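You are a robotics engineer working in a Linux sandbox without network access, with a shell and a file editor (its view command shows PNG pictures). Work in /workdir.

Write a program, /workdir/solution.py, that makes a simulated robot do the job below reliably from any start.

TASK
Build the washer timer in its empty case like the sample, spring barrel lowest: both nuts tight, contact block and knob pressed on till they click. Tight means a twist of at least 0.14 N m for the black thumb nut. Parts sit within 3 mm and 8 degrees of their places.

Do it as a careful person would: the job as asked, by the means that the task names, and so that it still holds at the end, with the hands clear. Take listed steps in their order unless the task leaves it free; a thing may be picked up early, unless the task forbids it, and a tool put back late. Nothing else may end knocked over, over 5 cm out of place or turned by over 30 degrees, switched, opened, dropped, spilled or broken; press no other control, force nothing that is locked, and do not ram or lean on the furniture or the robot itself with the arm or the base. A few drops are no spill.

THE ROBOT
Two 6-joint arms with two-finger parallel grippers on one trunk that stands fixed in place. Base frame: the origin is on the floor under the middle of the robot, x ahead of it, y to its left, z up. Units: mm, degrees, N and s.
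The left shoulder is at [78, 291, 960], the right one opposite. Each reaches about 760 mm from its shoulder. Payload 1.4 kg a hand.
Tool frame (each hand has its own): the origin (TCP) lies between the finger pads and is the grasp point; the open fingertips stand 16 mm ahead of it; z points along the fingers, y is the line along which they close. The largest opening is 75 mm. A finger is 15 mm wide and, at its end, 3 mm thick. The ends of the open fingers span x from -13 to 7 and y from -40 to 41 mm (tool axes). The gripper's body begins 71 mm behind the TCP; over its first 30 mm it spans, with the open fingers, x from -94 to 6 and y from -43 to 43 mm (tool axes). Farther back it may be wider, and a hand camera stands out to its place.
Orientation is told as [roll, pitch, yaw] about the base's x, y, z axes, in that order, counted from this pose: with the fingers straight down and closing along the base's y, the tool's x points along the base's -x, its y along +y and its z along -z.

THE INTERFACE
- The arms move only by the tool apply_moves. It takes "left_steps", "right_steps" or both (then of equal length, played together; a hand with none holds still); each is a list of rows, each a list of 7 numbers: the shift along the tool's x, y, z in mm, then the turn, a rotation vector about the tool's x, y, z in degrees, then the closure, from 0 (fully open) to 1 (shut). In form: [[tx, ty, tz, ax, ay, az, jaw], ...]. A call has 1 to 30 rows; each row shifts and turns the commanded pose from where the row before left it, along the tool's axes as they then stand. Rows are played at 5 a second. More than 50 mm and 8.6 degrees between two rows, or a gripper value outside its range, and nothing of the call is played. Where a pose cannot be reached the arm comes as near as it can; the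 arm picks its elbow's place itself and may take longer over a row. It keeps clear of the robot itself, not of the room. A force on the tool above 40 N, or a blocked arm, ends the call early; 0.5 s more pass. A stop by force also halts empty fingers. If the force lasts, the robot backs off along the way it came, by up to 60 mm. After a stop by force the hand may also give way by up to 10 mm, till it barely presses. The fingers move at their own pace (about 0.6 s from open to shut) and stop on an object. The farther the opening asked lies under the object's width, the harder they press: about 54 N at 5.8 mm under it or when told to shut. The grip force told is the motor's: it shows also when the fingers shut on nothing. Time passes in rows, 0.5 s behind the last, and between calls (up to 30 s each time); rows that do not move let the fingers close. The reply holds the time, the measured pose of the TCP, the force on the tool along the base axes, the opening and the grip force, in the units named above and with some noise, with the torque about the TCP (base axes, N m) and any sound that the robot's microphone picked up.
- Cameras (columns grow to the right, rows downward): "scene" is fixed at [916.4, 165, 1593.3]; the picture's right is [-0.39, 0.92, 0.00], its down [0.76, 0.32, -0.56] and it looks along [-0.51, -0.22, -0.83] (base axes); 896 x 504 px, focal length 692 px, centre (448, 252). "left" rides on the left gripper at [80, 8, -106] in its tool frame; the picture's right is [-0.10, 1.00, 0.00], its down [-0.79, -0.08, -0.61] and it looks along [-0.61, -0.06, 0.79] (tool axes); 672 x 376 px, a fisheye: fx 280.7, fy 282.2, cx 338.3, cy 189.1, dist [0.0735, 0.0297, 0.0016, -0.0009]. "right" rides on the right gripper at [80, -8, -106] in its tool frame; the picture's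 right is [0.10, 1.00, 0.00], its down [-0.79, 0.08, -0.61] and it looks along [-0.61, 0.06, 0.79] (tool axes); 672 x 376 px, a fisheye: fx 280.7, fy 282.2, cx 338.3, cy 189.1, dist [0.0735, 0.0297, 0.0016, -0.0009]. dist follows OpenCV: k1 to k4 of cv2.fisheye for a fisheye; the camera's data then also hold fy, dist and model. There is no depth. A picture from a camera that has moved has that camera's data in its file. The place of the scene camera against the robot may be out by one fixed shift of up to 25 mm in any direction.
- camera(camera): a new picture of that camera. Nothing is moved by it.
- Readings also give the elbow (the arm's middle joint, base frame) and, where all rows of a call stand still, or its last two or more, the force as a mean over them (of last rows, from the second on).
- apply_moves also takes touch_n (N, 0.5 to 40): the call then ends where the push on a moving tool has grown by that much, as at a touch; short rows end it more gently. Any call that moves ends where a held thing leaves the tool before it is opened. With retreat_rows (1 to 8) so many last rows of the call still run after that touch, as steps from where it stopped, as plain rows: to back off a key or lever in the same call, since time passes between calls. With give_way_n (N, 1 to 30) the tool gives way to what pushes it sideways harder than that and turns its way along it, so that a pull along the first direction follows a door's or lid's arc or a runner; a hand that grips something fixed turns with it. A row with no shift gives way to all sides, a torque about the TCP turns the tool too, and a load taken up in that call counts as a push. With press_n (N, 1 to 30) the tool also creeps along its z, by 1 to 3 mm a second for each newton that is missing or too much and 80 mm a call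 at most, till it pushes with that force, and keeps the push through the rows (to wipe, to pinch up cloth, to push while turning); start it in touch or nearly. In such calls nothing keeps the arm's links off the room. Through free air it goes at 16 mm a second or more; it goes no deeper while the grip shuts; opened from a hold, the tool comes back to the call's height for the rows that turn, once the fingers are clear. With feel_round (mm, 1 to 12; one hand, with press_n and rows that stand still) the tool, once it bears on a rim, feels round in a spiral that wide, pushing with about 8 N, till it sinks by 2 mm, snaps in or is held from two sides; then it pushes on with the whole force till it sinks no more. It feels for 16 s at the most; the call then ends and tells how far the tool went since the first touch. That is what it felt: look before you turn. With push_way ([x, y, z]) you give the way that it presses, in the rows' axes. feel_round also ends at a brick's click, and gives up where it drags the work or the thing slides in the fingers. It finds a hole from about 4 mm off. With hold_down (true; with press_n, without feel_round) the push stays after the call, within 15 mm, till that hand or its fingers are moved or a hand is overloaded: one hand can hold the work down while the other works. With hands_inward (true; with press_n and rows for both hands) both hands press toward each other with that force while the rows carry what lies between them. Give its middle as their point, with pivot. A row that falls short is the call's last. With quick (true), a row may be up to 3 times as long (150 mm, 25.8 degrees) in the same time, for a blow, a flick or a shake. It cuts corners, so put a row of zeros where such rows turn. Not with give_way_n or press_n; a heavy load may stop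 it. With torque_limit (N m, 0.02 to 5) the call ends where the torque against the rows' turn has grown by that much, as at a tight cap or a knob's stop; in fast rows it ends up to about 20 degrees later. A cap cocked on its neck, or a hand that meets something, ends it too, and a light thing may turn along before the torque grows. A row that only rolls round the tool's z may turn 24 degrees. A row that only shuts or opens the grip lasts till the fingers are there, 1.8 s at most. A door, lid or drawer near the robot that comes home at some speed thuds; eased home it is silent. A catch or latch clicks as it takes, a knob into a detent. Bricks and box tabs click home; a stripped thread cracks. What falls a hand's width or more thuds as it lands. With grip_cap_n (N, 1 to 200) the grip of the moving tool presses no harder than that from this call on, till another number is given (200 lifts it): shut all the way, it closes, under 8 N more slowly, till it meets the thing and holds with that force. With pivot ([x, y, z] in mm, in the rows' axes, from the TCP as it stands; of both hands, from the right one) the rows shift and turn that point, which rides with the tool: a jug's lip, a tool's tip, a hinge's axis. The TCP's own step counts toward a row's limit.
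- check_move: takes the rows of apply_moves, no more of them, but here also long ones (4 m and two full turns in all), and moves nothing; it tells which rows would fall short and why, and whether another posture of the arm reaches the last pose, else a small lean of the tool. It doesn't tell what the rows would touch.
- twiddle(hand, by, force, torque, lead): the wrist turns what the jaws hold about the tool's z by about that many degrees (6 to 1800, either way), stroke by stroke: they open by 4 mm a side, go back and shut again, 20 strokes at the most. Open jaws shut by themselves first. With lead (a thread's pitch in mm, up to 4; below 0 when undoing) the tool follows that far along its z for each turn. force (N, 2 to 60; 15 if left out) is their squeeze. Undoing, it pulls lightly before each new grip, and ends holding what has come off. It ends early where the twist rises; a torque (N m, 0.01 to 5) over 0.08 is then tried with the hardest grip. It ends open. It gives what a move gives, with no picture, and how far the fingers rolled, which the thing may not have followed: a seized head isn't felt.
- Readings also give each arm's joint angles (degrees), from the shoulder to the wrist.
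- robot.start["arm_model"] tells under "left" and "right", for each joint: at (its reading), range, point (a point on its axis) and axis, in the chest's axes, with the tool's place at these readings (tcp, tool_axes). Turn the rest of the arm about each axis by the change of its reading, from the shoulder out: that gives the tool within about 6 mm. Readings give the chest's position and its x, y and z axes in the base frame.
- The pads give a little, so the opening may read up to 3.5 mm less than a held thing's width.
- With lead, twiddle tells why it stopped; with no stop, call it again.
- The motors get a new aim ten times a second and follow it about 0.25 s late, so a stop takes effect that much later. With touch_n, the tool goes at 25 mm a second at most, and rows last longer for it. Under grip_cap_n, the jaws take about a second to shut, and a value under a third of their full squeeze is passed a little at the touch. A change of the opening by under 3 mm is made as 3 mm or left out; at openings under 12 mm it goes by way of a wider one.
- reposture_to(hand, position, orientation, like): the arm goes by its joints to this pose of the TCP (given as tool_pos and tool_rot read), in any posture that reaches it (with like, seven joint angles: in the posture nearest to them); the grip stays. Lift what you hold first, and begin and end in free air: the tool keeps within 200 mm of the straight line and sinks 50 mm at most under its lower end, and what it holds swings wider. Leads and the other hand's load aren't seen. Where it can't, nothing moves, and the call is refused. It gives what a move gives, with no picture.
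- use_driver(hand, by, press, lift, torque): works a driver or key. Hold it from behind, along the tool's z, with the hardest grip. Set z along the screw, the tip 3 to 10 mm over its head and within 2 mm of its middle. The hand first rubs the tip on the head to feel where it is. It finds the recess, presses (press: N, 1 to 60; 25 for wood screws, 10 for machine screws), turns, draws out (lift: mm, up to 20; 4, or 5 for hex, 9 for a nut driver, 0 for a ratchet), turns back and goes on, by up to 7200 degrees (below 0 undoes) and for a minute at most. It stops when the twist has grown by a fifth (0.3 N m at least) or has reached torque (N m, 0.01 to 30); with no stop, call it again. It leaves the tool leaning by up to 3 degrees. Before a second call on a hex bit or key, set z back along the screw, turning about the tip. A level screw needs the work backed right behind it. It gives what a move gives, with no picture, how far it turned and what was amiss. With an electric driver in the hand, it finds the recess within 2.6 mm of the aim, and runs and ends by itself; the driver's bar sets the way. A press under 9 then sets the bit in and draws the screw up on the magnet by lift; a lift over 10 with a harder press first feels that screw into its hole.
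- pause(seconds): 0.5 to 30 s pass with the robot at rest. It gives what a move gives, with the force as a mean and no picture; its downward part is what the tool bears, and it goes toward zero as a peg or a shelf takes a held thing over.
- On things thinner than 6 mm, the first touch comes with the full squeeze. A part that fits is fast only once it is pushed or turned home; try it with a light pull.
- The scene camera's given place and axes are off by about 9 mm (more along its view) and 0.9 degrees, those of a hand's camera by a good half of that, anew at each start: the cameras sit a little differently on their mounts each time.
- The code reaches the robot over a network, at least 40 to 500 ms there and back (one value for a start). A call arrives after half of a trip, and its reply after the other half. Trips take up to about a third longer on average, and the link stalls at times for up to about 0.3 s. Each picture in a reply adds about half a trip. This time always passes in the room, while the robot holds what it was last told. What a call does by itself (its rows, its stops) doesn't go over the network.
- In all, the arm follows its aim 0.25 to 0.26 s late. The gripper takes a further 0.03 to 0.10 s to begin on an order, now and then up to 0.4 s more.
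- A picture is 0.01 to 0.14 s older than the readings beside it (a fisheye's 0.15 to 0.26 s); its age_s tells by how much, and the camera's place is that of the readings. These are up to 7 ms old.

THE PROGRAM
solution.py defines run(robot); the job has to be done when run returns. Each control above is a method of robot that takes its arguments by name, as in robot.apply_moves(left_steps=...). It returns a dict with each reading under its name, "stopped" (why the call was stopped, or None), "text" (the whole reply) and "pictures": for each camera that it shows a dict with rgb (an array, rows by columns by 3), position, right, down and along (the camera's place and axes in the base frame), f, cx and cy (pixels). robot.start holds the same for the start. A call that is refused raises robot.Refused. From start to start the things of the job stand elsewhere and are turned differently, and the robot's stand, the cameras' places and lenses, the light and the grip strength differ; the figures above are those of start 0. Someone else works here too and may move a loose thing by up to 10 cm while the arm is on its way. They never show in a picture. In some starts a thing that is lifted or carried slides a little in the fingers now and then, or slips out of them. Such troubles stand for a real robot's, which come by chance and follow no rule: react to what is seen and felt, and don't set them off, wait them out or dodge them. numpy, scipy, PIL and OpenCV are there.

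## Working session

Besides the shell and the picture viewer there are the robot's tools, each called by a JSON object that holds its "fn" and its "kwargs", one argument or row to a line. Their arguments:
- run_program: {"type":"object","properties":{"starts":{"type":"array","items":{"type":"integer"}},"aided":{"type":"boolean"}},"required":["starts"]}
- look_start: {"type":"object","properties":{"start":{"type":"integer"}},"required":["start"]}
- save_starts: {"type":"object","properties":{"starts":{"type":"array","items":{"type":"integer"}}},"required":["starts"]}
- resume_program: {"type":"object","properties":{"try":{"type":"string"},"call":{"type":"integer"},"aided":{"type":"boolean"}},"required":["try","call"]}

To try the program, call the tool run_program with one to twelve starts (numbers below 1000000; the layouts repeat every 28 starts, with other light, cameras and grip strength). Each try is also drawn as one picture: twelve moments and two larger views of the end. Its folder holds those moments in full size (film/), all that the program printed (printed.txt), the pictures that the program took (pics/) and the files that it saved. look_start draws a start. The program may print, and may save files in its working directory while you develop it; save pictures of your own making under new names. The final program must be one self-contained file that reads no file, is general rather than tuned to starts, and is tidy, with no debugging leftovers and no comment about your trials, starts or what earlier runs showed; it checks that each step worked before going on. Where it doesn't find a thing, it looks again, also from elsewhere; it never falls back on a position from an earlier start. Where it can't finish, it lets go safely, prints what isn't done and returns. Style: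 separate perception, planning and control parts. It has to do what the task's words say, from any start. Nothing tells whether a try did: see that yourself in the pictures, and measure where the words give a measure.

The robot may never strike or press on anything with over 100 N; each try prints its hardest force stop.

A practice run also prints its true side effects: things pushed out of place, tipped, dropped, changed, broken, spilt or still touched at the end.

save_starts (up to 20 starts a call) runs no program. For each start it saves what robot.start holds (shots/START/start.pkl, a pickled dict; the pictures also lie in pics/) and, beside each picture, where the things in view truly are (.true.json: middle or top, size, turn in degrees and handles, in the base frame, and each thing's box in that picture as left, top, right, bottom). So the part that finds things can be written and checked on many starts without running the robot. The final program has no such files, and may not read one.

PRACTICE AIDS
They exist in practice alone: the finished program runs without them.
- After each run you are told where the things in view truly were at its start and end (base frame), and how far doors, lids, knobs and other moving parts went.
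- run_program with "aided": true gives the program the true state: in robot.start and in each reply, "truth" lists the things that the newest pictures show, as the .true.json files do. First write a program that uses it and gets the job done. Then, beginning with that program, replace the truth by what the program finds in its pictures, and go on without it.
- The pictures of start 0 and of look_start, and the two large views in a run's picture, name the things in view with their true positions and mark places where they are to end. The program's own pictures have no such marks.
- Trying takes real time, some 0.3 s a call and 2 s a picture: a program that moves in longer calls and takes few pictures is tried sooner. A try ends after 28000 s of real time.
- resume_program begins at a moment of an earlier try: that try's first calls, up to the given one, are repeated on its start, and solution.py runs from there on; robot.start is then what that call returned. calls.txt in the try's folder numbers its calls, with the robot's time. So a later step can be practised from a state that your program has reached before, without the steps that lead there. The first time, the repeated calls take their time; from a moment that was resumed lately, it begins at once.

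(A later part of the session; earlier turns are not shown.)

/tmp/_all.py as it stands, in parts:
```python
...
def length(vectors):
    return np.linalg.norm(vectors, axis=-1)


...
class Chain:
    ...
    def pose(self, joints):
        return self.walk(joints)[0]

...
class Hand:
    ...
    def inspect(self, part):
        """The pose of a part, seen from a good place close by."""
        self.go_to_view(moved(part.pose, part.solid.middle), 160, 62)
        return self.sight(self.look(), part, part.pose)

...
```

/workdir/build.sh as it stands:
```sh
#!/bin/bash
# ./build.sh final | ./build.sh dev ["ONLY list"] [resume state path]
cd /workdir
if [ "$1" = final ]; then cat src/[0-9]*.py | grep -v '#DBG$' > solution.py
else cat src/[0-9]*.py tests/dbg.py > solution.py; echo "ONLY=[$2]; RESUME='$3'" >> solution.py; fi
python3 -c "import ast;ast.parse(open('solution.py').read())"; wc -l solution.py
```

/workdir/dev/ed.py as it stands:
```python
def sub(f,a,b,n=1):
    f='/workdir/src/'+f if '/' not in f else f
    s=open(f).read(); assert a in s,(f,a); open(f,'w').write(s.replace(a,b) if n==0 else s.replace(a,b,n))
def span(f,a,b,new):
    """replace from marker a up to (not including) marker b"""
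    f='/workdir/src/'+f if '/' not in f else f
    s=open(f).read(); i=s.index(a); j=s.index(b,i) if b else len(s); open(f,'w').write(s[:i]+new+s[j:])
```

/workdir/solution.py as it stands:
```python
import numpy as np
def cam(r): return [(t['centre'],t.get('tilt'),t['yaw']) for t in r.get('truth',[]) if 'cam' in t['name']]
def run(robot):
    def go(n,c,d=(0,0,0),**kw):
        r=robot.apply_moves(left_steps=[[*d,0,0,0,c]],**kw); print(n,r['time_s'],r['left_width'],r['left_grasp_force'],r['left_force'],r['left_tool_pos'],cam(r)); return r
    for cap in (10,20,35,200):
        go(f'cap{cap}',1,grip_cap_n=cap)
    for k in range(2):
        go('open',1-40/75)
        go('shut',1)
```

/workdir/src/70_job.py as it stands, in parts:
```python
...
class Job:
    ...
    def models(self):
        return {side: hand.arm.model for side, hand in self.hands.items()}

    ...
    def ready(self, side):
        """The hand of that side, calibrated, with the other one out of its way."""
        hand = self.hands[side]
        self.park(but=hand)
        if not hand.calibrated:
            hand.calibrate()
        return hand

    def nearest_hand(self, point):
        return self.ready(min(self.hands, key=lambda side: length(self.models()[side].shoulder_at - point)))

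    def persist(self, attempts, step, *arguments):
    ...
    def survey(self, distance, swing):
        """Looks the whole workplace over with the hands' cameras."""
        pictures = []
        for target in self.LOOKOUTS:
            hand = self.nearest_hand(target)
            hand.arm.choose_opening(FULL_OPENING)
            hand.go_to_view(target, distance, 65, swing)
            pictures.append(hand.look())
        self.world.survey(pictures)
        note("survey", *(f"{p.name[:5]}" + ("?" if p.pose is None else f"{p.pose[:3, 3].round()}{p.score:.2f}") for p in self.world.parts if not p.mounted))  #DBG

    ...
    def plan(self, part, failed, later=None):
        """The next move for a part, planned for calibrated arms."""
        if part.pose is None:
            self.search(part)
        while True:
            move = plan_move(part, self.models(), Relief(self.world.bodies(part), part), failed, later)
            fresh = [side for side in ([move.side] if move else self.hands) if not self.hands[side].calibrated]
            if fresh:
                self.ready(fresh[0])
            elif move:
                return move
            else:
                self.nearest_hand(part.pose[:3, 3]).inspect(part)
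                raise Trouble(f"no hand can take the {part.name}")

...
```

```bash
cd /workdir/dev; python3 - <<'E'
from ed import *
J='70_job.py'
sub(J,'''    def nearest_hand(self, point):
        return self.ready(min(self.hands, key=lambda side: length(self.models()[side].shoulder_at - point)))
''','''    def nearest_side(self, point):
        return min(self.hands, key=lambda side: length(self.models()[side].shoulder_at - point))
''')
sub(J,'''        for target in self.LOOKOUTS:
            hand = self.nearest_hand(target)
''','''        for target in sorted(self.LOOKOUTS, key=self.nearest_side):
            hand = self.ready(self.nearest_side(target))
''')
sub(J,"self.nearest_hand(part.pose[:3, 3]).inspect(part)","self.ready(self.nearest_side(part.pose[:3, 3])).inspect(part)")
E
cd ..; ./build.sh dev "'survey'"
```

```text
2375 solution.py
```

{"fn": "run_program", "kwargs": {
  "starts": [28,29,30,31,32,33,34,35,36,37,38,39],
  "aided": true
}}

```text
start 28: the program ran to its end; ended at 107 s after 29 calls; force stops 0; side effects: none; picture: runs/024_start28/film.png
truly, at the start (base frame, mm): spring barrel middle [315.0, 193.0, 743.0], turned 23.0 degrees; white gear middle [253.0, 128.0, 742.0], turned 133.0 degrees; yellow gear middle [368.0, 233.0, 742.0], turned -129.0 degrees; blue gear middle [370.0, 79.0, 745.0], turned 65.0 degrees; brass gear middle [473.0, -28.0, 743.0], turned -104.0 degrees; switch cam middle [378.0, 5.0, 742.0], turned 67.0 degrees; timer top plate middle [651.0, -247.0, 750.0], turned -45.0 degrees; contact block middle [456.0, 198.0, 744.0], turned -159.0 degrees; black thumb nut middle [506.0, -123.0, 744.0], turned 152.0 degrees; black thumb nut middle [622.0, -145.0, 744.0], turned 106.0 degrees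; timer knob middle [459.0, 77.0, 747.0], turned -59.0 degrees; fan cord middle [607.0, 273.0, 742.0]; soldering gun plug middle [242.0, 490.0, 773.0], turned -54.0 degrees; power strip switch middle [268.0, 509.0, 765.0], turned to 12.0 degrees (shut -12.0, open 12.0)
truly, at the end (base frame, mm): spring barrel middle [315.0, 193.0, 743.0], turned 23.0 degrees; white gear middle [253.0, 128.0, 742.0], turned 133.0 degrees; yellow gear middle [368.0, 233.0, 742.0], turned -129.0 degrees; blue gear middle [370.0, 79.0, 745.0], turned 65.0 degrees; brass gear middle [473.0, -28.0, 743.0], turned -104.0 degrees; switch cam middle [378.0, 5.0, 742.0], turned 67.0 degrees; timer top plate middle [651.0, -247.0, 750.0], turned -45.0 degrees; contact block middle [456.0, 198.0, 744.0], turned -159.0 degrees; black thumb nut middle [561.0, -194.0, 744.0], turned 144.0 degrees; black thumb nut middle [622.0, -145.0, 744.0], turned 106.0 degrees; timer knob middle [459.0, 77.0, 747.0], turned -59.0 degrees; soldering gun plug middle [242.0, 490.0, 773.0], turned -54.0 degrees; soldering gun cord middle [282.0, 536.0, 758.0]; power strip middle [307.0, 538.0, 748.0], turned -54.0 degrees; red multimeter probe middle [250.0, 697.0, 739.0], turned 115.0 degrees; black analogue probe middle [371.0, 694.0, 784.0], turned 167.0 degrees
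truly, parts that move: power strip switch turns from -12 (shut) to 12 (open) degrees: 12 at the start, 12 to 12 on the way, 12 at the end
29 not done: spring barrel, white gear, yellow gear, blue gear, brass gear, switch cam, contact block, top plate, thumb nut, thumb nut, knob

start 29: the program ran to its end; ended at 106 s after 29 calls; force stops 0; side effects: none; picture: runs/024_start29/film.png
truly, at the start (base frame, mm): spring barrel middle [449.0, 131.0, 746.0], turned 7.0 degrees; white gear middle [398.0, 96.0, 745.0], turned -29.0 degrees; yellow gear middle [444.0, -8.0, 745.0], turned -17.0 degrees; blue gear middle [304.0, 176.0, 744.0], turned 146.0 degrees; brass gear middle [288.0, 257.0, 740.0], turned -79.0 degrees; switch cam middle [333.0, 45.0, 742.0], turned 12.0 degrees; timer top plate middle [616.0, -211.0, 750.0], turned -45.0 degrees; contact block middle [514.0, -64.0, 744.0], turned 54.0 degrees; black thumb nut middle [267.0, 98.0, 744.0], turned -73.0 degrees; black thumb nut middle [575.0, -106.0, 744.0], turned -170.0 degrees; timer knob middle [398.0, 173.0, 747.0], turned -31.0 degrees; fan cord middle [572.0, 309.0, 742.0]; soldering gun plug middle [207.0, 526.0, 773.0], turned -54.0 degrees; power strip switch middle [233.0, 544.0, 765.0], turned to 12.0 degrees (shut -12.0, open 12.0); block battery middle [663.0, 127.0, 744.0], turned 125.0 degrees
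truly, at the end (base frame, mm): spring barrel middle [449.0, 131.0, 746.0], turned 7.0 degrees; white gear middle [398.0, 96.0, 745.0], turned -29.0 degrees; yellow gear middle [444.0, -8.0, 745.0], turned -17.0 degrees; blue gear middle [304.0, 176.0, 744.0], turned 146.0 degrees; brass gear middle [288.0, 257.0, 740.0], turned -79.0 degrees; switch cam middle [333.0, 45.0, 742.0], turned 12.0 degrees; timer top plate middle [616.0, -211.0, 750.0], turned -45.0 degrees; contact block middle [514.0, -64.0, 744.0], turned 54.0 degrees; black thumb nut middle [267.0, 98.0, 744.0], turned -73.0 degrees; black thumb nut middle [575.0, -106.0, 744.0], turned -170.0 degrees; timer knob middle [398.0, 173.0, 747.0], turned -31.0 degrees; soldering gun plug middle [207.0, 526.0, 773.0], turned -54.0 degrees; power strip switch middle [233.0, 544.0, 765.0], turned to 12.0 degrees (shut -12.0, open 12.0); soldering gun cord middle [247.0, 571.0, 758.0]; power strip middle [271.0, 573.0, 748.0], turned -54.0 degrees; red analogue probe middle [387.0, 647.0, 784.0], turned -116.0 degrees
truly, parts that move: power strip switch turns from -12 (shut) to 12 (open) degrees: 12 at the start, 12 to 12 on the way, 12 at the end
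29 not done: spring barrel, white gear, yellow gear, blue gear, brass gear, switch cam, contact block, top plate, thumb nut, thumb nut, knob

start 30: the program ran to its end; ended at 80 s after 22 calls; force stops 0; side effects: none; picture: runs/024_start30/film.png
truly, at the start (base frame, mm): spring barrel middle [461.0, 232.0, 746.0], turned 158.0 degrees; white gear middle [322.0, 353.0, 742.0], turned 125.0 degrees; yellow gear middle [255.0, 240.0, 745.0], turned 0.0 degrees; blue gear middle [423.0, 182.0, 745.0], turned 134.0 degrees; brass gear middle [346.0, 234.0, 743.0], turned -31.0 degrees; switch cam middle [550.0, 29.0, 742.0], turned 27.0 degrees; timer top plate middle [616.0, -70.0, 750.0], turned -45.0 degrees; contact block middle [518.0, 75.0, 744.0], turned -142.0 degrees; black thumb nut middle [448.0, 89.0, 744.0], turned 132.0 degrees; black thumb nut middle [481.0, 18.0, 744.0], turned -2.0 degrees; timer knob middle [294.0, 306.0, 746.0], turned -167.0 degrees; soldering gun plug middle [207.0, 667.0, 773.0], turned -54.0 degrees; fan cord middle [572.0, 450.0, 742.0]; power strip switch middle [233.0, 686.0, 765.0], turned to 12.0 degrees (shut -12.0, open 12.0)
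truly, at the end (base frame, mm): spring barrel middle [461.0, 232.0, 746.0], turned 158.0 degrees; white gear middle [322.0, 353.0, 742.0], turned 125.0 degrees; yellow gear middle [255.0, 240.0, 745.0], turned 0.0 degrees; blue gear middle [423.0, 182.0, 745.0], turned 134.0 degrees; brass gear middle [346.0, 234.0, 743.0], turned -31.0 degrees; switch cam middle [550.0, 29.0, 742.0], turned 27.0 degrees; timer top plate middle [616.0, -70.0, 750.0], turned -45.0 degrees; contact block middle [518.0, 75.0, 744.0], turned -142.0 degrees; black thumb nut middle [448.0, 89.0, 744.0], turned 132.0 degrees; black thumb nut middle [481.0, 18.0, 744.0], turned -2.0 degrees; timer knob middle [294.0, 306.0, 746.0], turned -167.0 degrees; soldering gun plug middle [207.0, 667.0, 773.0], turned -54.0 degrees; power strip switch middle [233.0, 686.0, 765.0], turned to 12.0 degrees (shut -12.0, open 12.0); soldering gun cord middle [247.0, 712.0, 758.0]; power strip middle [272.0, 714.0, 748.0], turned -54.0 degrees; steel cap middle [437.0, 682.0, 743.0], turned -45.0 degrees
truly, parts that move: power strip switch turns from -12 (shut) to 12 (open) degrees: 12 at the start, 12 to 12 on the way, 12 at the end
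22 not done: spring barrel, white gear, yellow gear, blue gear, brass gear, switch cam, contact block, top plate, thumb nut, thumb nut, knob

start 31: the program ran to its end; ended at 86 s after 22 calls; force stops 0; side effects: none; picture: runs/024_start31/film.png
truly, at the start (base frame, mm): spring barrel middle [515.0, 249.0, 746.0], turned 20.0 degrees; white gear middle [366.0, 320.0, 745.0], turned -45.0 degrees; yellow gear middle [262.0, 354.0, 742.0], turned -100.0 degrees; blue gear middle [429.0, 268.0, 745.0], turned -129.0 degrees; brass gear middle [328.0, 247.0, 743.0], turned -171.0 degrees; switch cam middle [422.0, 110.0, 742.0], turned 149.0 degrees; timer top plate middle [615.0, -72.0, 750.0], turned -44.0 degrees; contact block middle [310.0, 422.0, 741.0], turned -77.0 degrees; black thumb nut middle [449.0, 323.0, 744.0], turned 19.0 degrees; black thumb nut middle [535.0, 60.0, 744.0], turned 100.0 degrees; timer knob middle [402.0, 199.0, 747.0], turned -179.0 degrees; soldering gun plug middle [207.0, 667.0, 773.0], turned -54.0 degrees; fan cord middle [572.0, 450.0, 742.0]
truly, at the end (base frame, mm): spring barrel middle [515.0, 249.0, 746.0], turned 20.0 degrees; white gear middle [366.0, 320.0, 745.0], turned -45.0 degrees; yellow gear middle [262.0, 354.0, 742.0], turned -100.0 degrees; blue gear middle [429.0, 268.0, 745.0], turned -129.0 degrees; brass gear middle [328.0, 247.0, 743.0], turned -171.0 degrees; switch cam middle [422.0, 110.0, 742.0], turned 149.0 degrees; timer top plate middle [615.0, -72.0, 750.0], turned -44.0 degrees; contact block middle [310.0, 422.0, 741.0], turned -77.0 degrees; black thumb nut middle [449.0, 323.0, 744.0], turned 19.0 degrees; black thumb nut middle [535.0, 60.0, 744.0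], turned 100.0 degrees; timer knob middle [402.0, 199.0, 747.0], turned -179.0 degrees; soldering gun plug middle [207.0, 667.0, 773.0], turned -54.0 degrees; power strip switch middle [233.0, 686.0, 765.0], turned to 12.0 degrees (shut -12.0, open 12.0); soldering gun cord middle [247.0, 712.0, 758.0]; power strip middle [271.0, 714.0, 748.0], turned -54.0 degrees; steel cap middle [436.0, 682.0, 743.0], turned -45.0 degrees
truly, parts that move: power strip switch turns from -12 (shut) to 12 (open) degrees: 12 at the start, 12 to 12 on the way, 12 at the end
22 not done: spring barrel, white gear, yellow gear, blue gear, brass gear, switch cam, contact block, top plate, thumb nut, thumb nut, knob

start 32: the program ran to its end; ended at 111 s after 29 calls; force stops 0; side effects: none; picture: runs/024_start32/film.png
truly, at the start (base frame, mm): spring barrel middle [388.0, 239.0, 746.0], turned -118.0 degrees; white gear middle [370.0, 305.0, 744.0], turned -122.0 degrees; yellow gear middle [524.0, 6.0, 745.0], turned 68.0 degrees; blue gear middle [375.0, 379.0, 742.0], turned -136.0 degrees; brass gear middle [501.0, 222.0, 743.0], turned 178.0 degrees; switch cam middle [297.0, 285.0, 739.0], turned -111.0 degrees; timer top plate middle [651.0, -105.0, 750.0], turned -45.0 degrees; contact block middle [423.0, 175.0, 744.0], turned 105.0 degrees; black thumb nut middle [414.0, 83.0, 744.0], turned 37.0 degrees; black thumb nut middle [649.0, 29.0, 744.0], turned 30.0 degrees; timer knob middle [483.0, 98.0, 747.0], turned 166.0 degrees; fan cord middle [607.0, 415.0, 742.0]; block battery middle [699.0, 233.0, 744.0], turned 125.0 degrees
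truly, at the end (base frame, mm): spring barrel middle [388.0, 239.0, 746.0], turned -118.0 degrees; white gear middle [370.0, 305.0, 744.0], turned -122.0 degrees; yellow gear middle [524.0, 6.0, 745.0], turned 68.0 degrees; blue gear middle [375.0, 379.0, 742.0], turned -136.0 degrees; brass gear middle [501.0, 222.0, 743.0], turned 178.0 degrees; switch cam middle [297.0, 285.0, 739.0], turned -111.0 degrees; timer top plate middle [651.0, -105.0, 750.0], turned -45.0 degrees; contact block middle [423.0, 175.0, 744.0], turned 105.0 degrees; black thumb nut middle [414.0, 83.0, 744.0], turned 37.0 degrees; black thumb nut middle [649.0, 29.0, 744.0], turned 30.0 degrees; timer knob middle [483.0, 98.0, 747.0], turned 166.0 degrees; soldering gun plug middle [242.0, 632.0, 773.0], turned -54.0 degrees; power strip switch middle [268.0, 650.0, 765.0], turned to 12.0 degrees (shut -12.0, open 12.0); soldering gun cord middle [282.0, 677.0, 758.0]; power strip middle [307.0, 679.0, 748.0], turned -54.0 degrees; steel cap middle [472.0, 647.0, 743.0], turned -45.0 degrees
truly, parts that move: power strip switch turns from -12 (shut) to 12 (open) degrees: 12 at the start, 12 to 12 on the way, 12 at the end
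29 not done: spring barrel, white gear, yellow gear, blue gear, brass gear, switch cam, contact block, top plate, thumb nut, thumb nut, knob

start 33: the program ran to its end; ended at 113 s after 29 calls; force stops 0; side effects: none; picture: runs/024_start33/film.png
truly, at the start (base frame, mm): spring barrel middle [299.0, 292.0, 743.0], turned -45.0 degrees; white gear middle [391.0, 328.0, 742.0], turned -179.0 degrees; yellow gear middle [482.0, 90.0, 745.0], turned 3.0 degrees; blue gear middle [541.0, 6.0, 745.0], turned 16.0 degrees; brass gear middle [486.0, 204.0, 743.0], turned 129.0 degrees; switch cam middle [664.0, -26.0, 742.0], turned -104.0 degrees; timer top plate middle [687.0, -141.0, 750.0], turned -45.0 degrees; contact block middle [387.0, 94.0, 744.0], turned -91.0 degrees; black thumb nut middle [429.0, 168.0, 744.0], turned -80.0 degrees; black thumb nut middle [364.0, 159.0, 744.0], turned -27.0 degrees; timer knob middle [338.0, 256.0, 744.0], turned 140.0 degrees; soldering gun plug middle [278.0, 596.0, 773.0], turned -54.0 degrees; power strip switch middle [304.0, 615.0, 765.0], turned to 12.0 degrees (shut -12.0, open 12.0); fan cord middle [643.0, 379.0, 742.0]; soldering gun cord middle [318.0, 642.0, 758.0]
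truly, at the end (base frame, mm): spring barrel middle [299.0, 292.0, 743.0], turned -45.0 degrees; white gear middle [391.0, 328.0, 742.0], turned -179.0 degrees; yellow gear middle [482.0, 90.0, 745.0], turned 3.0 degrees; blue gear middle [583.0, -65.0, 745.0], turned 8.0 degrees; brass gear middle [486.0, 204.0, 743.0], turned 129.0 degrees; switch cam middle [664.0, -26.0, 742.0], turned -104.0 degrees; timer top plate middle [687.0, -141.0, 750.0], turned -45.0 degrees; contact block middle [387.0, 94.0, 744.0], turned -91.0 degrees; black thumb nut middle [429.0, 168.0, 744.0], turned -80.0 degrees; black thumb nut middle [364.0, 159.0, 744.0], turned -27.0 degrees; timer knob middle [338.0, 256.0, 744.0], turned 140.0 degrees; soldering gun cord middle [318.0, 642.0, 758.0]
truly, parts that move: power strip switch turns from -12 (shut) to 12 (open) degrees: 12 at the start, 12 to 12 on the way, 12 at the end
29 not done: spring barrel, white gear, yellow gear, blue gear, brass gear, switch cam, contact block, top plate, thumb nut, thumb nut, knob

start 34: the program ran to its end; ended at 104 s after 29 calls; force stops 0; side effects: none; picture: runs/024_start34/film.png
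truly, at the start (base frame, mm): spring barrel middle [530.0, 150.0, 746.0], turned -41.0 degrees; white gear middle [357.0, 283.0, 742.0], turned 148.0 degrees; yellow gear middle [442.0, 94.0, 745.0], turned -115.0 degrees; blue gear middle [353.0, 88.0, 745.0], turned 24.0 degrees; brass gear middle [476.0, 213.0, 743.0], turned -46.0 degrees; switch cam middle [477.0, 53.0, 742.0], turned 53.0 degrees; timer top plate middle [651.0, -176.0, 750.0], turned -45.0 degrees; contact block middle [533.0, -23.0, 744.0], turned 102.0 degrees; black thumb nut middle [466.0, -20.0, 744.0], turned 173.0 degrees; black thumb nut middle [619.0, 103.0, 744.0], turned 70.0 degrees; timer knob middle [344.0, 198.0, 747.0], turned -34.0 degrees; fan cord middle [607.0, 344.0, 742.0]; soldering gun plug middle [242.0, 561.0, 773.0], turned -54.0 degrees; power strip switch middle [268.0, 580.0, 765.0], turned to 12.0 degrees (shut -12.0, open 12.0); fan plug middle [549.0, 543.0, 769.0], turned -55.0 degrees; block battery middle [699.0, 162.0, 744.0], turned 125.0 degrees
truly, at the end (base frame, mm): spring barrel middle [530.0, 150.0, 746.0], turned -41.0 degrees; white gear middle [357.0, 283.0, 742.0], turned 148.0 degrees; yellow gear middle [442.0, 94.0, 745.0], turned -115.0 degrees; blue gear middle [353.0, 88.0, 745.0], turned 24.0 degrees; brass gear middle [476.0, 213.0, 743.0], turned -46.0 degrees; switch cam middle [477.0, 53.0, 742.0], turned 53.0 degrees; timer top plate middle [651.0, -176.0, 750.0], turned -45.0 degrees; contact block middle [533.0, -23.0, 744.0], turned 102.0 degrees; black thumb nut middle [466.0, -20.0, 744.0], turned 173.0 degrees; black thumb nut middle [619.0, 103.0, 744.0], turned 70.0 degrees; timer knob middle [344.0, 198.0, 747.0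], turned -34.0 degrees; soldering gun plug middle [242.0, 561.0, 773.0], turned -54.0 degrees; power strip switch middle [268.0, 580.0, 765.0], turned to 12.0 degrees (shut -12.0, open 12.0); soldering gun cord middle [282.0, 606.0, 758.0]; power strip middle [307.0, 608.0, 748.0], turned -54.0 degrees; steel cap middle [472.0, 576.0, 743.0], turned -45.0 degrees
truly, parts that move: power strip switch turns from -12 (shut) to 12 (open) degrees: 12 at the start, 12 to 12 on the way, 12 at the end
29 not done: spring barrel, white gear, yellow gear, blue gear, brass gear, switch cam, contact block, top plate, thumb nut, thumb nut, knob

start 35: the program ran to its end; ended at 108 s after 29 calls; force stops 0; side effects: none; picture: runs/024_start35/film.png
truly, at the start (base frame, mm): spring barrel middle [435.0, 160.0, 746.0], turned 128.0 degrees; white gear middle [236.0, 182.0, 744.0], turned -64.0 degrees; yellow gear middle [344.0, 129.0, 745.0], turned -73.0 degrees; blue gear middle [204.0, 285.0, 742.0], turned -76.0 degrees; brass gear middle [382.0, 203.0, 743.0], turned -113.0 degrees; switch cam middle [312.0, 301.0, 739.0], turned -51.0 degrees; timer top plate middle [581.0, -176.0, 750.0], turned -45.0 degrees; contact block middle [443.0, 6.0, 744.0], turned 63.0 degrees; black thumb nut middle [521.0, -90.0, 744.0], turned -157.0 degrees; black thumb nut middle [306.0, 66.0, 744.0], turned -148.0 degrees; timer knob middle [373.0, 55.0, 747.0], turned 144.0 degrees; fan cord middle [537.0, 344.0, 742.0]; block battery middle [628.0, 162.0, 744.0], turned 125.0 degrees; block battery middle [671.0, 119.0, 744.0], turned 145.0 degrees
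truly, at the end (base frame, mm): spring barrel middle [435.0, 160.0, 746.0], turned 128.0 degrees; white gear middle [236.0, 182.0, 744.0], turned -64.0 degrees; yellow gear middle [344.0, 129.0, 745.0], turned -73.0 degrees; blue gear middle [204.0, 285.0, 742.0], turned -76.0 degrees; brass gear middle [382.0, 203.0, 743.0], turned -113.0 degrees; switch cam middle [312.0, 301.0, 739.0], turned -51.0 degrees; timer top plate middle [581.0, -176.0, 750.0], turned -45.0 degrees; contact block middle [443.0, 6.0, 744.0], turned 63.0 degrees; black thumb nut middle [521.0, -90.0, 744.0], turned -157.0 degrees; black thumb nut middle [306.0, 66.0, 744.0], turned -148.0 degrees; timer knob middle [373.0, 55.0, 747.0], turned 144.0 degrees; soldering gun cord middle [212.0, 606.0, 758.0]; power strip middle [236.0, 608.0, 748.0], turned -54.0 degrees
truly, parts that move: power strip switch turns from -12 (shut) to 12 (open) degrees: 12 at the start, 12 to 12 on the way, 12 at the end
29 not done: spring barrel, white gear, yellow gear, blue gear, brass gear, switch cam, contact block, top plate, thumb nut, thumb nut, knob

start 36: the program ran to its end; ended at 118 s after 30 calls; force stops 0; side effects: none; picture: runs/024_start36/film.png
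truly, at the start (base frame, mm): spring barrel middle [285.0, 53.0, 743.0], turned -148.0 degrees; white gear middle [300.0, -183.0, 745.0], turned 106.0 degrees; yellow gear middle [465.0, -319.0, 745.0], turned -88.0 degrees; blue gear middle [354.0, -41.0, 745.0], turned 92.0 degrees; brass gear middle [386.0, -170.0, 743.0], turned 123.0 degrees; switch cam middle [375.0, 52.0, 739.0], turned 178.0 degrees; timer top plate middle [286.0, -485.0, 750.0], turned -90.0 degrees; contact block middle [273.0, -369.0, 744.0], turned 131.0 degrees; black thumb nut middle [238.0, -455.0, 744.0], turned -111.0 degrees; black thumb nut middle [398.0, -388.0, 744.0], turned -170.0 degrees; timer knob middle [318.0, -307.0, 747.0], turned -158.0 degrees; block battery middle [559.0, -340.0, 744.0], turned 100.0 degrees; block battery middle [559.0, -280.0, 744.0], turned 80.0 degrees; dusting brush middle [589.0, -468.0, 741.0], turned -10.0 degrees; fan cord middle [623.0, -87.0, 742.0]
truly, at the end (base frame, mm): spring barrel middle [285.0, 53.0, 743.0], turned -148.0 degrees; white gear middle [300.0, -183.0, 745.0], turned 106.0 degrees; yellow gear middle [465.0, -319.0, 745.0], turned -88.0 degrees; blue gear middle [354.0, -41.0, 745.0], turned 92.0 degrees; brass gear middle [386.0, -170.0, 743.0], turned 123.0 degrees; switch cam middle [375.0, 52.0, 739.0], turned 178.0 degrees; timer top plate middle [286.0, -485.0, 750.0], turned -90.0 degrees; contact block middle [273.0, -369.0, 744.0], turned 131.0 degrees; black thumb nut middle [238.0, -455.0, 744.0], turned -111.0 degrees; black thumb nut middle [398.0, -388.0, 744.0], turned -170.0 degrees; timer knob middle [318.0, -307.0, 747.0], turned -158.0 degrees
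truly, parts that move: power strip switch turns from -12 (shut) to 12 (open) degrees: 12 at the start, 12 to 12 on the way, 12 at the end
30 not done: spring barrel, white gear, yellow gear, blue gear, brass gear, switch cam, contact block, top plate, thumb nut, thumb nut, knob

start 37: the program ran to its end; ended at 109 s after 29 calls; force stops 0; side effects: none; picture: runs/024_start37/film.png
truly, at the start (base frame, mm): spring barrel middle [270.0, 276.0, 743.0], turned -57.0 degrees; white gear middle [334.0, 355.0, 742.0], turned 19.0 degrees; yellow gear middle [632.0, 96.0, 745.0], turned -54.0 degrees; blue gear middle [407.0, 53.0, 745.0], turned -157.0 degrees; brass gear middle [473.0, 158.0, 743.0], turned -37.0 degrees; switch cam middle [355.0, 276.0, 742.0], turned -67.0 degrees; timer top plate middle [613.0, -141.0, 750.0], turned -41.0 degrees; contact block middle [297.0, 115.0, 744.0], turned -24.0 degrees; black thumb nut middle [373.0, 227.0, 744.0], turned 156.0 degrees; black thumb nut middle [450.0, 219.0, 744.0], turned -69.0 degrees; timer knob middle [368.0, 139.0, 747.0], turned -174.0 degrees; fan cord middle [572.0, 379.0, 742.0]; block battery middle [663.0, 197.0, 744.0], turned 125.0 degrees; soldering gun plug middle [207.0, 597.0, 773.0], turned -54.0 degrees; power strip switch middle [233.0, 615.0, 765.0], turned to 12.0 degrees (shut -12.0, open 12.0); fan plug middle [514.0, 578.0, 769.0], turned -55.0 degrees
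truly, at the end (base frame, mm): spring barrel middle [270.0, 276.0, 743.0], turned -57.0 degrees; white gear middle [334.0, 355.0, 742.0], turned 19.0 degrees; yellow gear middle [632.0, 96.0, 745.0], turned -54.0 degrees; blue gear middle [407.0, 53.0, 745.0], turned -157.0 degrees; brass gear middle [473.0, 158.0, 743.0], turned -37.0 degrees; switch cam middle [355.0, 276.0, 742.0], turned -67.0 degrees; timer top plate middle [613.0, -141.0, 750.0], turned -41.0 degrees; contact block middle [297.0, 115.0, 744.0], turned -24.0 degrees; black thumb nut middle [373.0, 227.0, 744.0], turned 156.0 degrees; black thumb nut middle [450.0, 219.0, 744.0], turned -69.0 degrees; timer knob middle [368.0, 139.0, 747.0], turned -174.0 degrees; soldering gun plug middle [207.0, 597.0, 773.0], turned -54.0 degrees; power strip switch middle [233.0, 615.0, 765.0], turned to 12.0 degrees (shut -12.0, open 12.0); soldering gun cord middle [247.0, 642.0, 758.0]; power strip middle [271.0, 644.0, 748.0], turned -54.0 degrees; red analogue probe middle [387.0, 718.0, 784.0], turned -116.0 degrees
truly, parts that move: power strip switch turns from -12 (shut) to 12 (open) degrees: 12 at the start, 12 to 12 on the way, 12 at the end
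29 not done: spring barrel, white gear, yellow gear, blue gear, brass gear, switch cam, contact block, top plate, thumb nut, thumb nut, knob

start 38: the program ran to its end; ended at 110 s after 30 calls; force stops 0; side effects: none; picture: runs/024_start38/film.png
truly, at the start (base frame, mm): spring barrel middle [541.0, -182.0, 746.0], turned 84.0 degrees; white gear middle [271.0, 125.0, 742.0], turned -124.0 degrees; yellow gear middle [409.0, 137.0, 745.0], turned -98.0 degrees; blue gear middle [343.0, 86.0, 745.0], turned 11.0 degrees; brass gear middle [401.0, 15.0, 743.0], turned 47.0 degrees; switch cam middle [441.0, -37.0, 742.0], turned 93.0 degrees; timer top plate middle [616.0, -282.0, 750.0], turned -45.0 degrees; contact block middle [514.0, 72.0, 744.0], turned -36.0 degrees; black thumb nut middle [303.0, 21.0, 744.0], turned 116.0 degrees; black thumb nut middle [355.0, -23.0, 744.0], turned 34.0 degrees; timer knob middle [582.0, 5.0, 747.0], turned 121.0 degrees; soldering gun plug middle [207.0, 455.0, 773.0], turned -54.0 degrees; fan cord middle [572.0, 238.0, 742.0]
truly, at the end (base frame, mm): spring barrel middle [541.0, -182.0, 746.0], turned 84.0 degrees; white gear middle [271.0, 125.0, 742.0], turned -124.0 degrees; yellow gear middle [409.0, 137.0, 745.0], turned -98.0 degrees; blue gear middle [343.0, 86.0, 745.0], turned 11.0 degrees; brass gear middle [401.0, 15.0, 743.0], turned 47.0 degrees; switch cam middle [387.0, -85.0, 742.0], turned 110.0 degrees; timer top plate middle [616.0, -282.0, 750.0], turned -45.0 degrees; contact block middle [514.0, 72.0, 744.0], turned -36.0 degrees; black thumb nut middle [303.0, 21.0, 744.0], turned 116.0 degrees; black thumb nut middle [355.0, -23.0, 744.0], turned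 34.0 degrees; timer knob middle [582.0, 5.0, 747.0], turned 121.0 degrees
truly, parts that move: power strip switch turns from -12 (shut) to 12 (open) degrees: 12 at the start, 12 to 12 on the way, 12 at the end
30 not done: spring barrel, white gear, yellow gear, blue gear, brass gear, switch cam, contact block, top plate, thumb nut, thumb nut, knob

start 39: the program ran to its end; ended at 108 s after 29 calls; force stops 0; side effects: none; picture: runs/024_start39/film.png
truly, at the start (base frame, mm): spring barrel middle [224.0, 64.0, 746.0], turned 83.0 degrees; white gear middle [397.0, 91.0, 745.0], turned 21.0 degrees; yellow gear middle [352.0, 35.0, 745.0], turned -157.0 degrees; blue gear middle [301.0, 95.0, 745.0], turned 83.0 degrees; brass gear middle [356.0, 186.0, 743.0], turned -59.0 degrees; switch cam middle [202.0, 255.0, 739.0], turned 146.0 degrees; timer top plate middle [545.0, -211.0, 750.0], turned -45.0 degrees; contact block middle [243.0, 186.0, 743.0], turned -23.0 degrees; black thumb nut middle [357.0, -46.0, 744.0], turned 86.0 degrees; black thumb nut middle [259.0, 135.0, 744.0], turned -67.0 degrees; timer knob middle [267.0, 261.0, 744.0], turned 61.0 degrees; fan cord middle [501.0, 308.0, 742.0]; block battery middle [593.0, 126.0, 744.0], turned 125.0 degrees; fan plug middle [443.0, 507.0, 769.0], turned -55.0 degrees; soldering gun plug middle [136.0, 526.0, 773.0], turned -54.0 degrees; socket block middle [443.0, 507.0, 747.0], turned -55.0 degrees
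truly, at the end (base frame, mm): spring barrel middle [224.0, 64.0, 746.0], turned 83.0 degrees; white gear middle [397.0, 91.0, 745.0], turned 21.0 degrees; yellow gear middle [352.0, 35.0, 745.0], turned -157.0 degrees; blue gear middle [301.0, 95.0, 745.0], turned 83.0 degrees; brass gear middle [356.0, 186.0, 743.0], turned -59.0 degrees; switch cam middle [202.0, 255.0, 739.0], turned 146.0 degrees; timer top plate middle [545.0, -211.0, 750.0], turned -45.0 degrees; contact block middle [243.0, 186.0, 743.0], turned -23.0 degrees; black thumb nut middle [357.0, -46.0, 744.0], turned 86.0 degrees; black thumb nut middle [259.0, 135.0, 744.0], turned -67.0 degrees; timer knob middle [267.0, 261.0, 744.0], turned 61.0 degrees; soldering gun cord middle [177.0, 571.0, 758.0]
truly, parts that move: power strip switch turns from -12 (shut) to 12 (open) degrees: 12 at the start, 12 to 12 on the way, 12 at the end
29 not done: spring barrel, white gear, yellow gear, blue gear, brass gear, switch cam, contact block, top plate, thumb nut, thumb nut, knob
```

```bash
cd /workdir && ls && wc -l src/*.py && ls runs | tail -20 && cat build.sh && cat tests/dbg.py
```

```text
bak
build.sh
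dev
pics
runs
shots
solution.py
src
start0
tests
v
   224 src/10_geometry.py
   213 src/15_things.py
   249 src/20_tracking.py
   276 src/25_finding.py
   155 src/30_kinematics.py
   318 src/35_planning.py
   247 src/50_arm.py
   427 src/60_hand.py
   205 src/70_job.py
  2314 total
021_start14
021_start20
021_start21
021_start4
021_start5
021_start9
022_start9
023_start9
024_start28
024_start29
024_start30
024_start31
024_start32
024_start33
024_start34
024_start35
024_start36
024_start37
024_start38
024_start39
#!/bin/bash
# ./build.sh final | ./build.sh dev ["ONLY list"] [resume state path]
cd /workdir
if [ "$1" = final ]; then cat src/[0-9]*.py | grep -v '#DBG$' > solution.py
else cat src/[0-9]*.py tests/dbg.py > solution.py; echo "ONLY=[$2]; RESUME='$3'" >> solution.py; fi
python3 -c "import ast;ast.parse(open('solution.py').read())"; wc -l solution.py


# ---- dev only
import pickle, time, os, traceback
np.set_printoptions(suppress=True,precision=1,linewidth=220,formatter={'float':lambda x:f'{x:.1f}'})
class Rec:
    def __init__(s,robot,start=None):
        s.robot=robot; s.start=start or robot.start; s.Refused=robot.Refused; s.log=[]; s.t=0; s.n=0; s.pics=0
    def __getattr__(s,name):
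        f=getattr(s.robot,name)
        def call(**kw):
            r=f(**kw); s.n+=1; s.pics+=name=='camera'
            s.log.append((name,kw,{k:v for k,v in r.items() if k!='pictures'},{c:{k:(v if k!='rgb' else cv2.imencode('.png',v)[1]) for k,v in p.items()} for c,p in (r.get('pictures') or {}).items()}))
            s.t=r.get('time_s',s.t)
            e=extra(r) if name!='camera' else []
            if e: note('  !!',*e)
            return r
        return call
    def save(s): pickle.dump(dict(start=s.start,log=s.log,shots=SHOTS),open('log.pkl','wb'))
def extra(r):
    return [l for l in r['text'].split('\n') if l and not l.startswith(('left_','right_','time','chest','right joints','left joints','truth','stops so far'))]
def desc(T): return f'{np.degrees(np.arcsin(-T[2,0])):.0f}/{wrapped(np.degrees(np.arctan2(T[1,1],T[0,1]))-90):.0f}'
REC=None; SHOTS={}
NOTES=open('notes.txt','a')
_print=print
def note(*a): _print(f'{REC.n}|{REC.t:.0f}' if REC else '',*a,flush=True,file=NOTES)
def print(*a):
    note('>>',*a); _print(REC.n if REC else '',*a)
def dump_state(obj,path):
    class P(pickle.Pickler):
        def persistent_id(s,o):
            if o is REC: return ('robot',)
            if isinstance(o,type) and globals().get(o.__name__) is o: return ('cls',o.__name__)
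    with open(path,'wb') as f: P(f).dump(obj)
def load_state(path):
    class U(pickle.Unpickler):
        def persistent_load(s,k): return REC if k[0]=='robot' else globals()[k[1]]
    return U(open(path,'rb')).load()
def checkpoint(job,name):
    dump_state((job,REC.n),f'state_{REC.n}.pkl'); note('checkpoint',name)
_look=Hand.look
def _loc(self,wide=False):
    f=picture=_look(self,wide)
    SHOTS[REC.n]=dict(pose=picture.pose,mount=self.arm.mount,opening=picture.opening,parts=[p.pose for p in self.world.parts],held=self.held if self.part else None,index=self.world.parts.index(self.part) if self.part else None,at=len(REC.log)-1,base=self.world.base)
    return f
Hand.look=_loc
_run=run
def run(robot):
    global REC
    REC=Rec(robot)
    try:
        if RESUME:
            job,REC.n=load_state(RESUME); fresh=timer_parts()
            for p,q in zip(job.world.parts,fresh): q.pose,q.done,q.mounted,q.score=p.pose,p.done,p.mounted,0
            job.world.parts=fresh
            global Job
            keep=Job; Job=lambda r: job
        _run(REC)
    except Exception: traceback.print_exc(file=__import__('sys').stdout)
    finally: note('END pics',REC.pics); REC.save()
```

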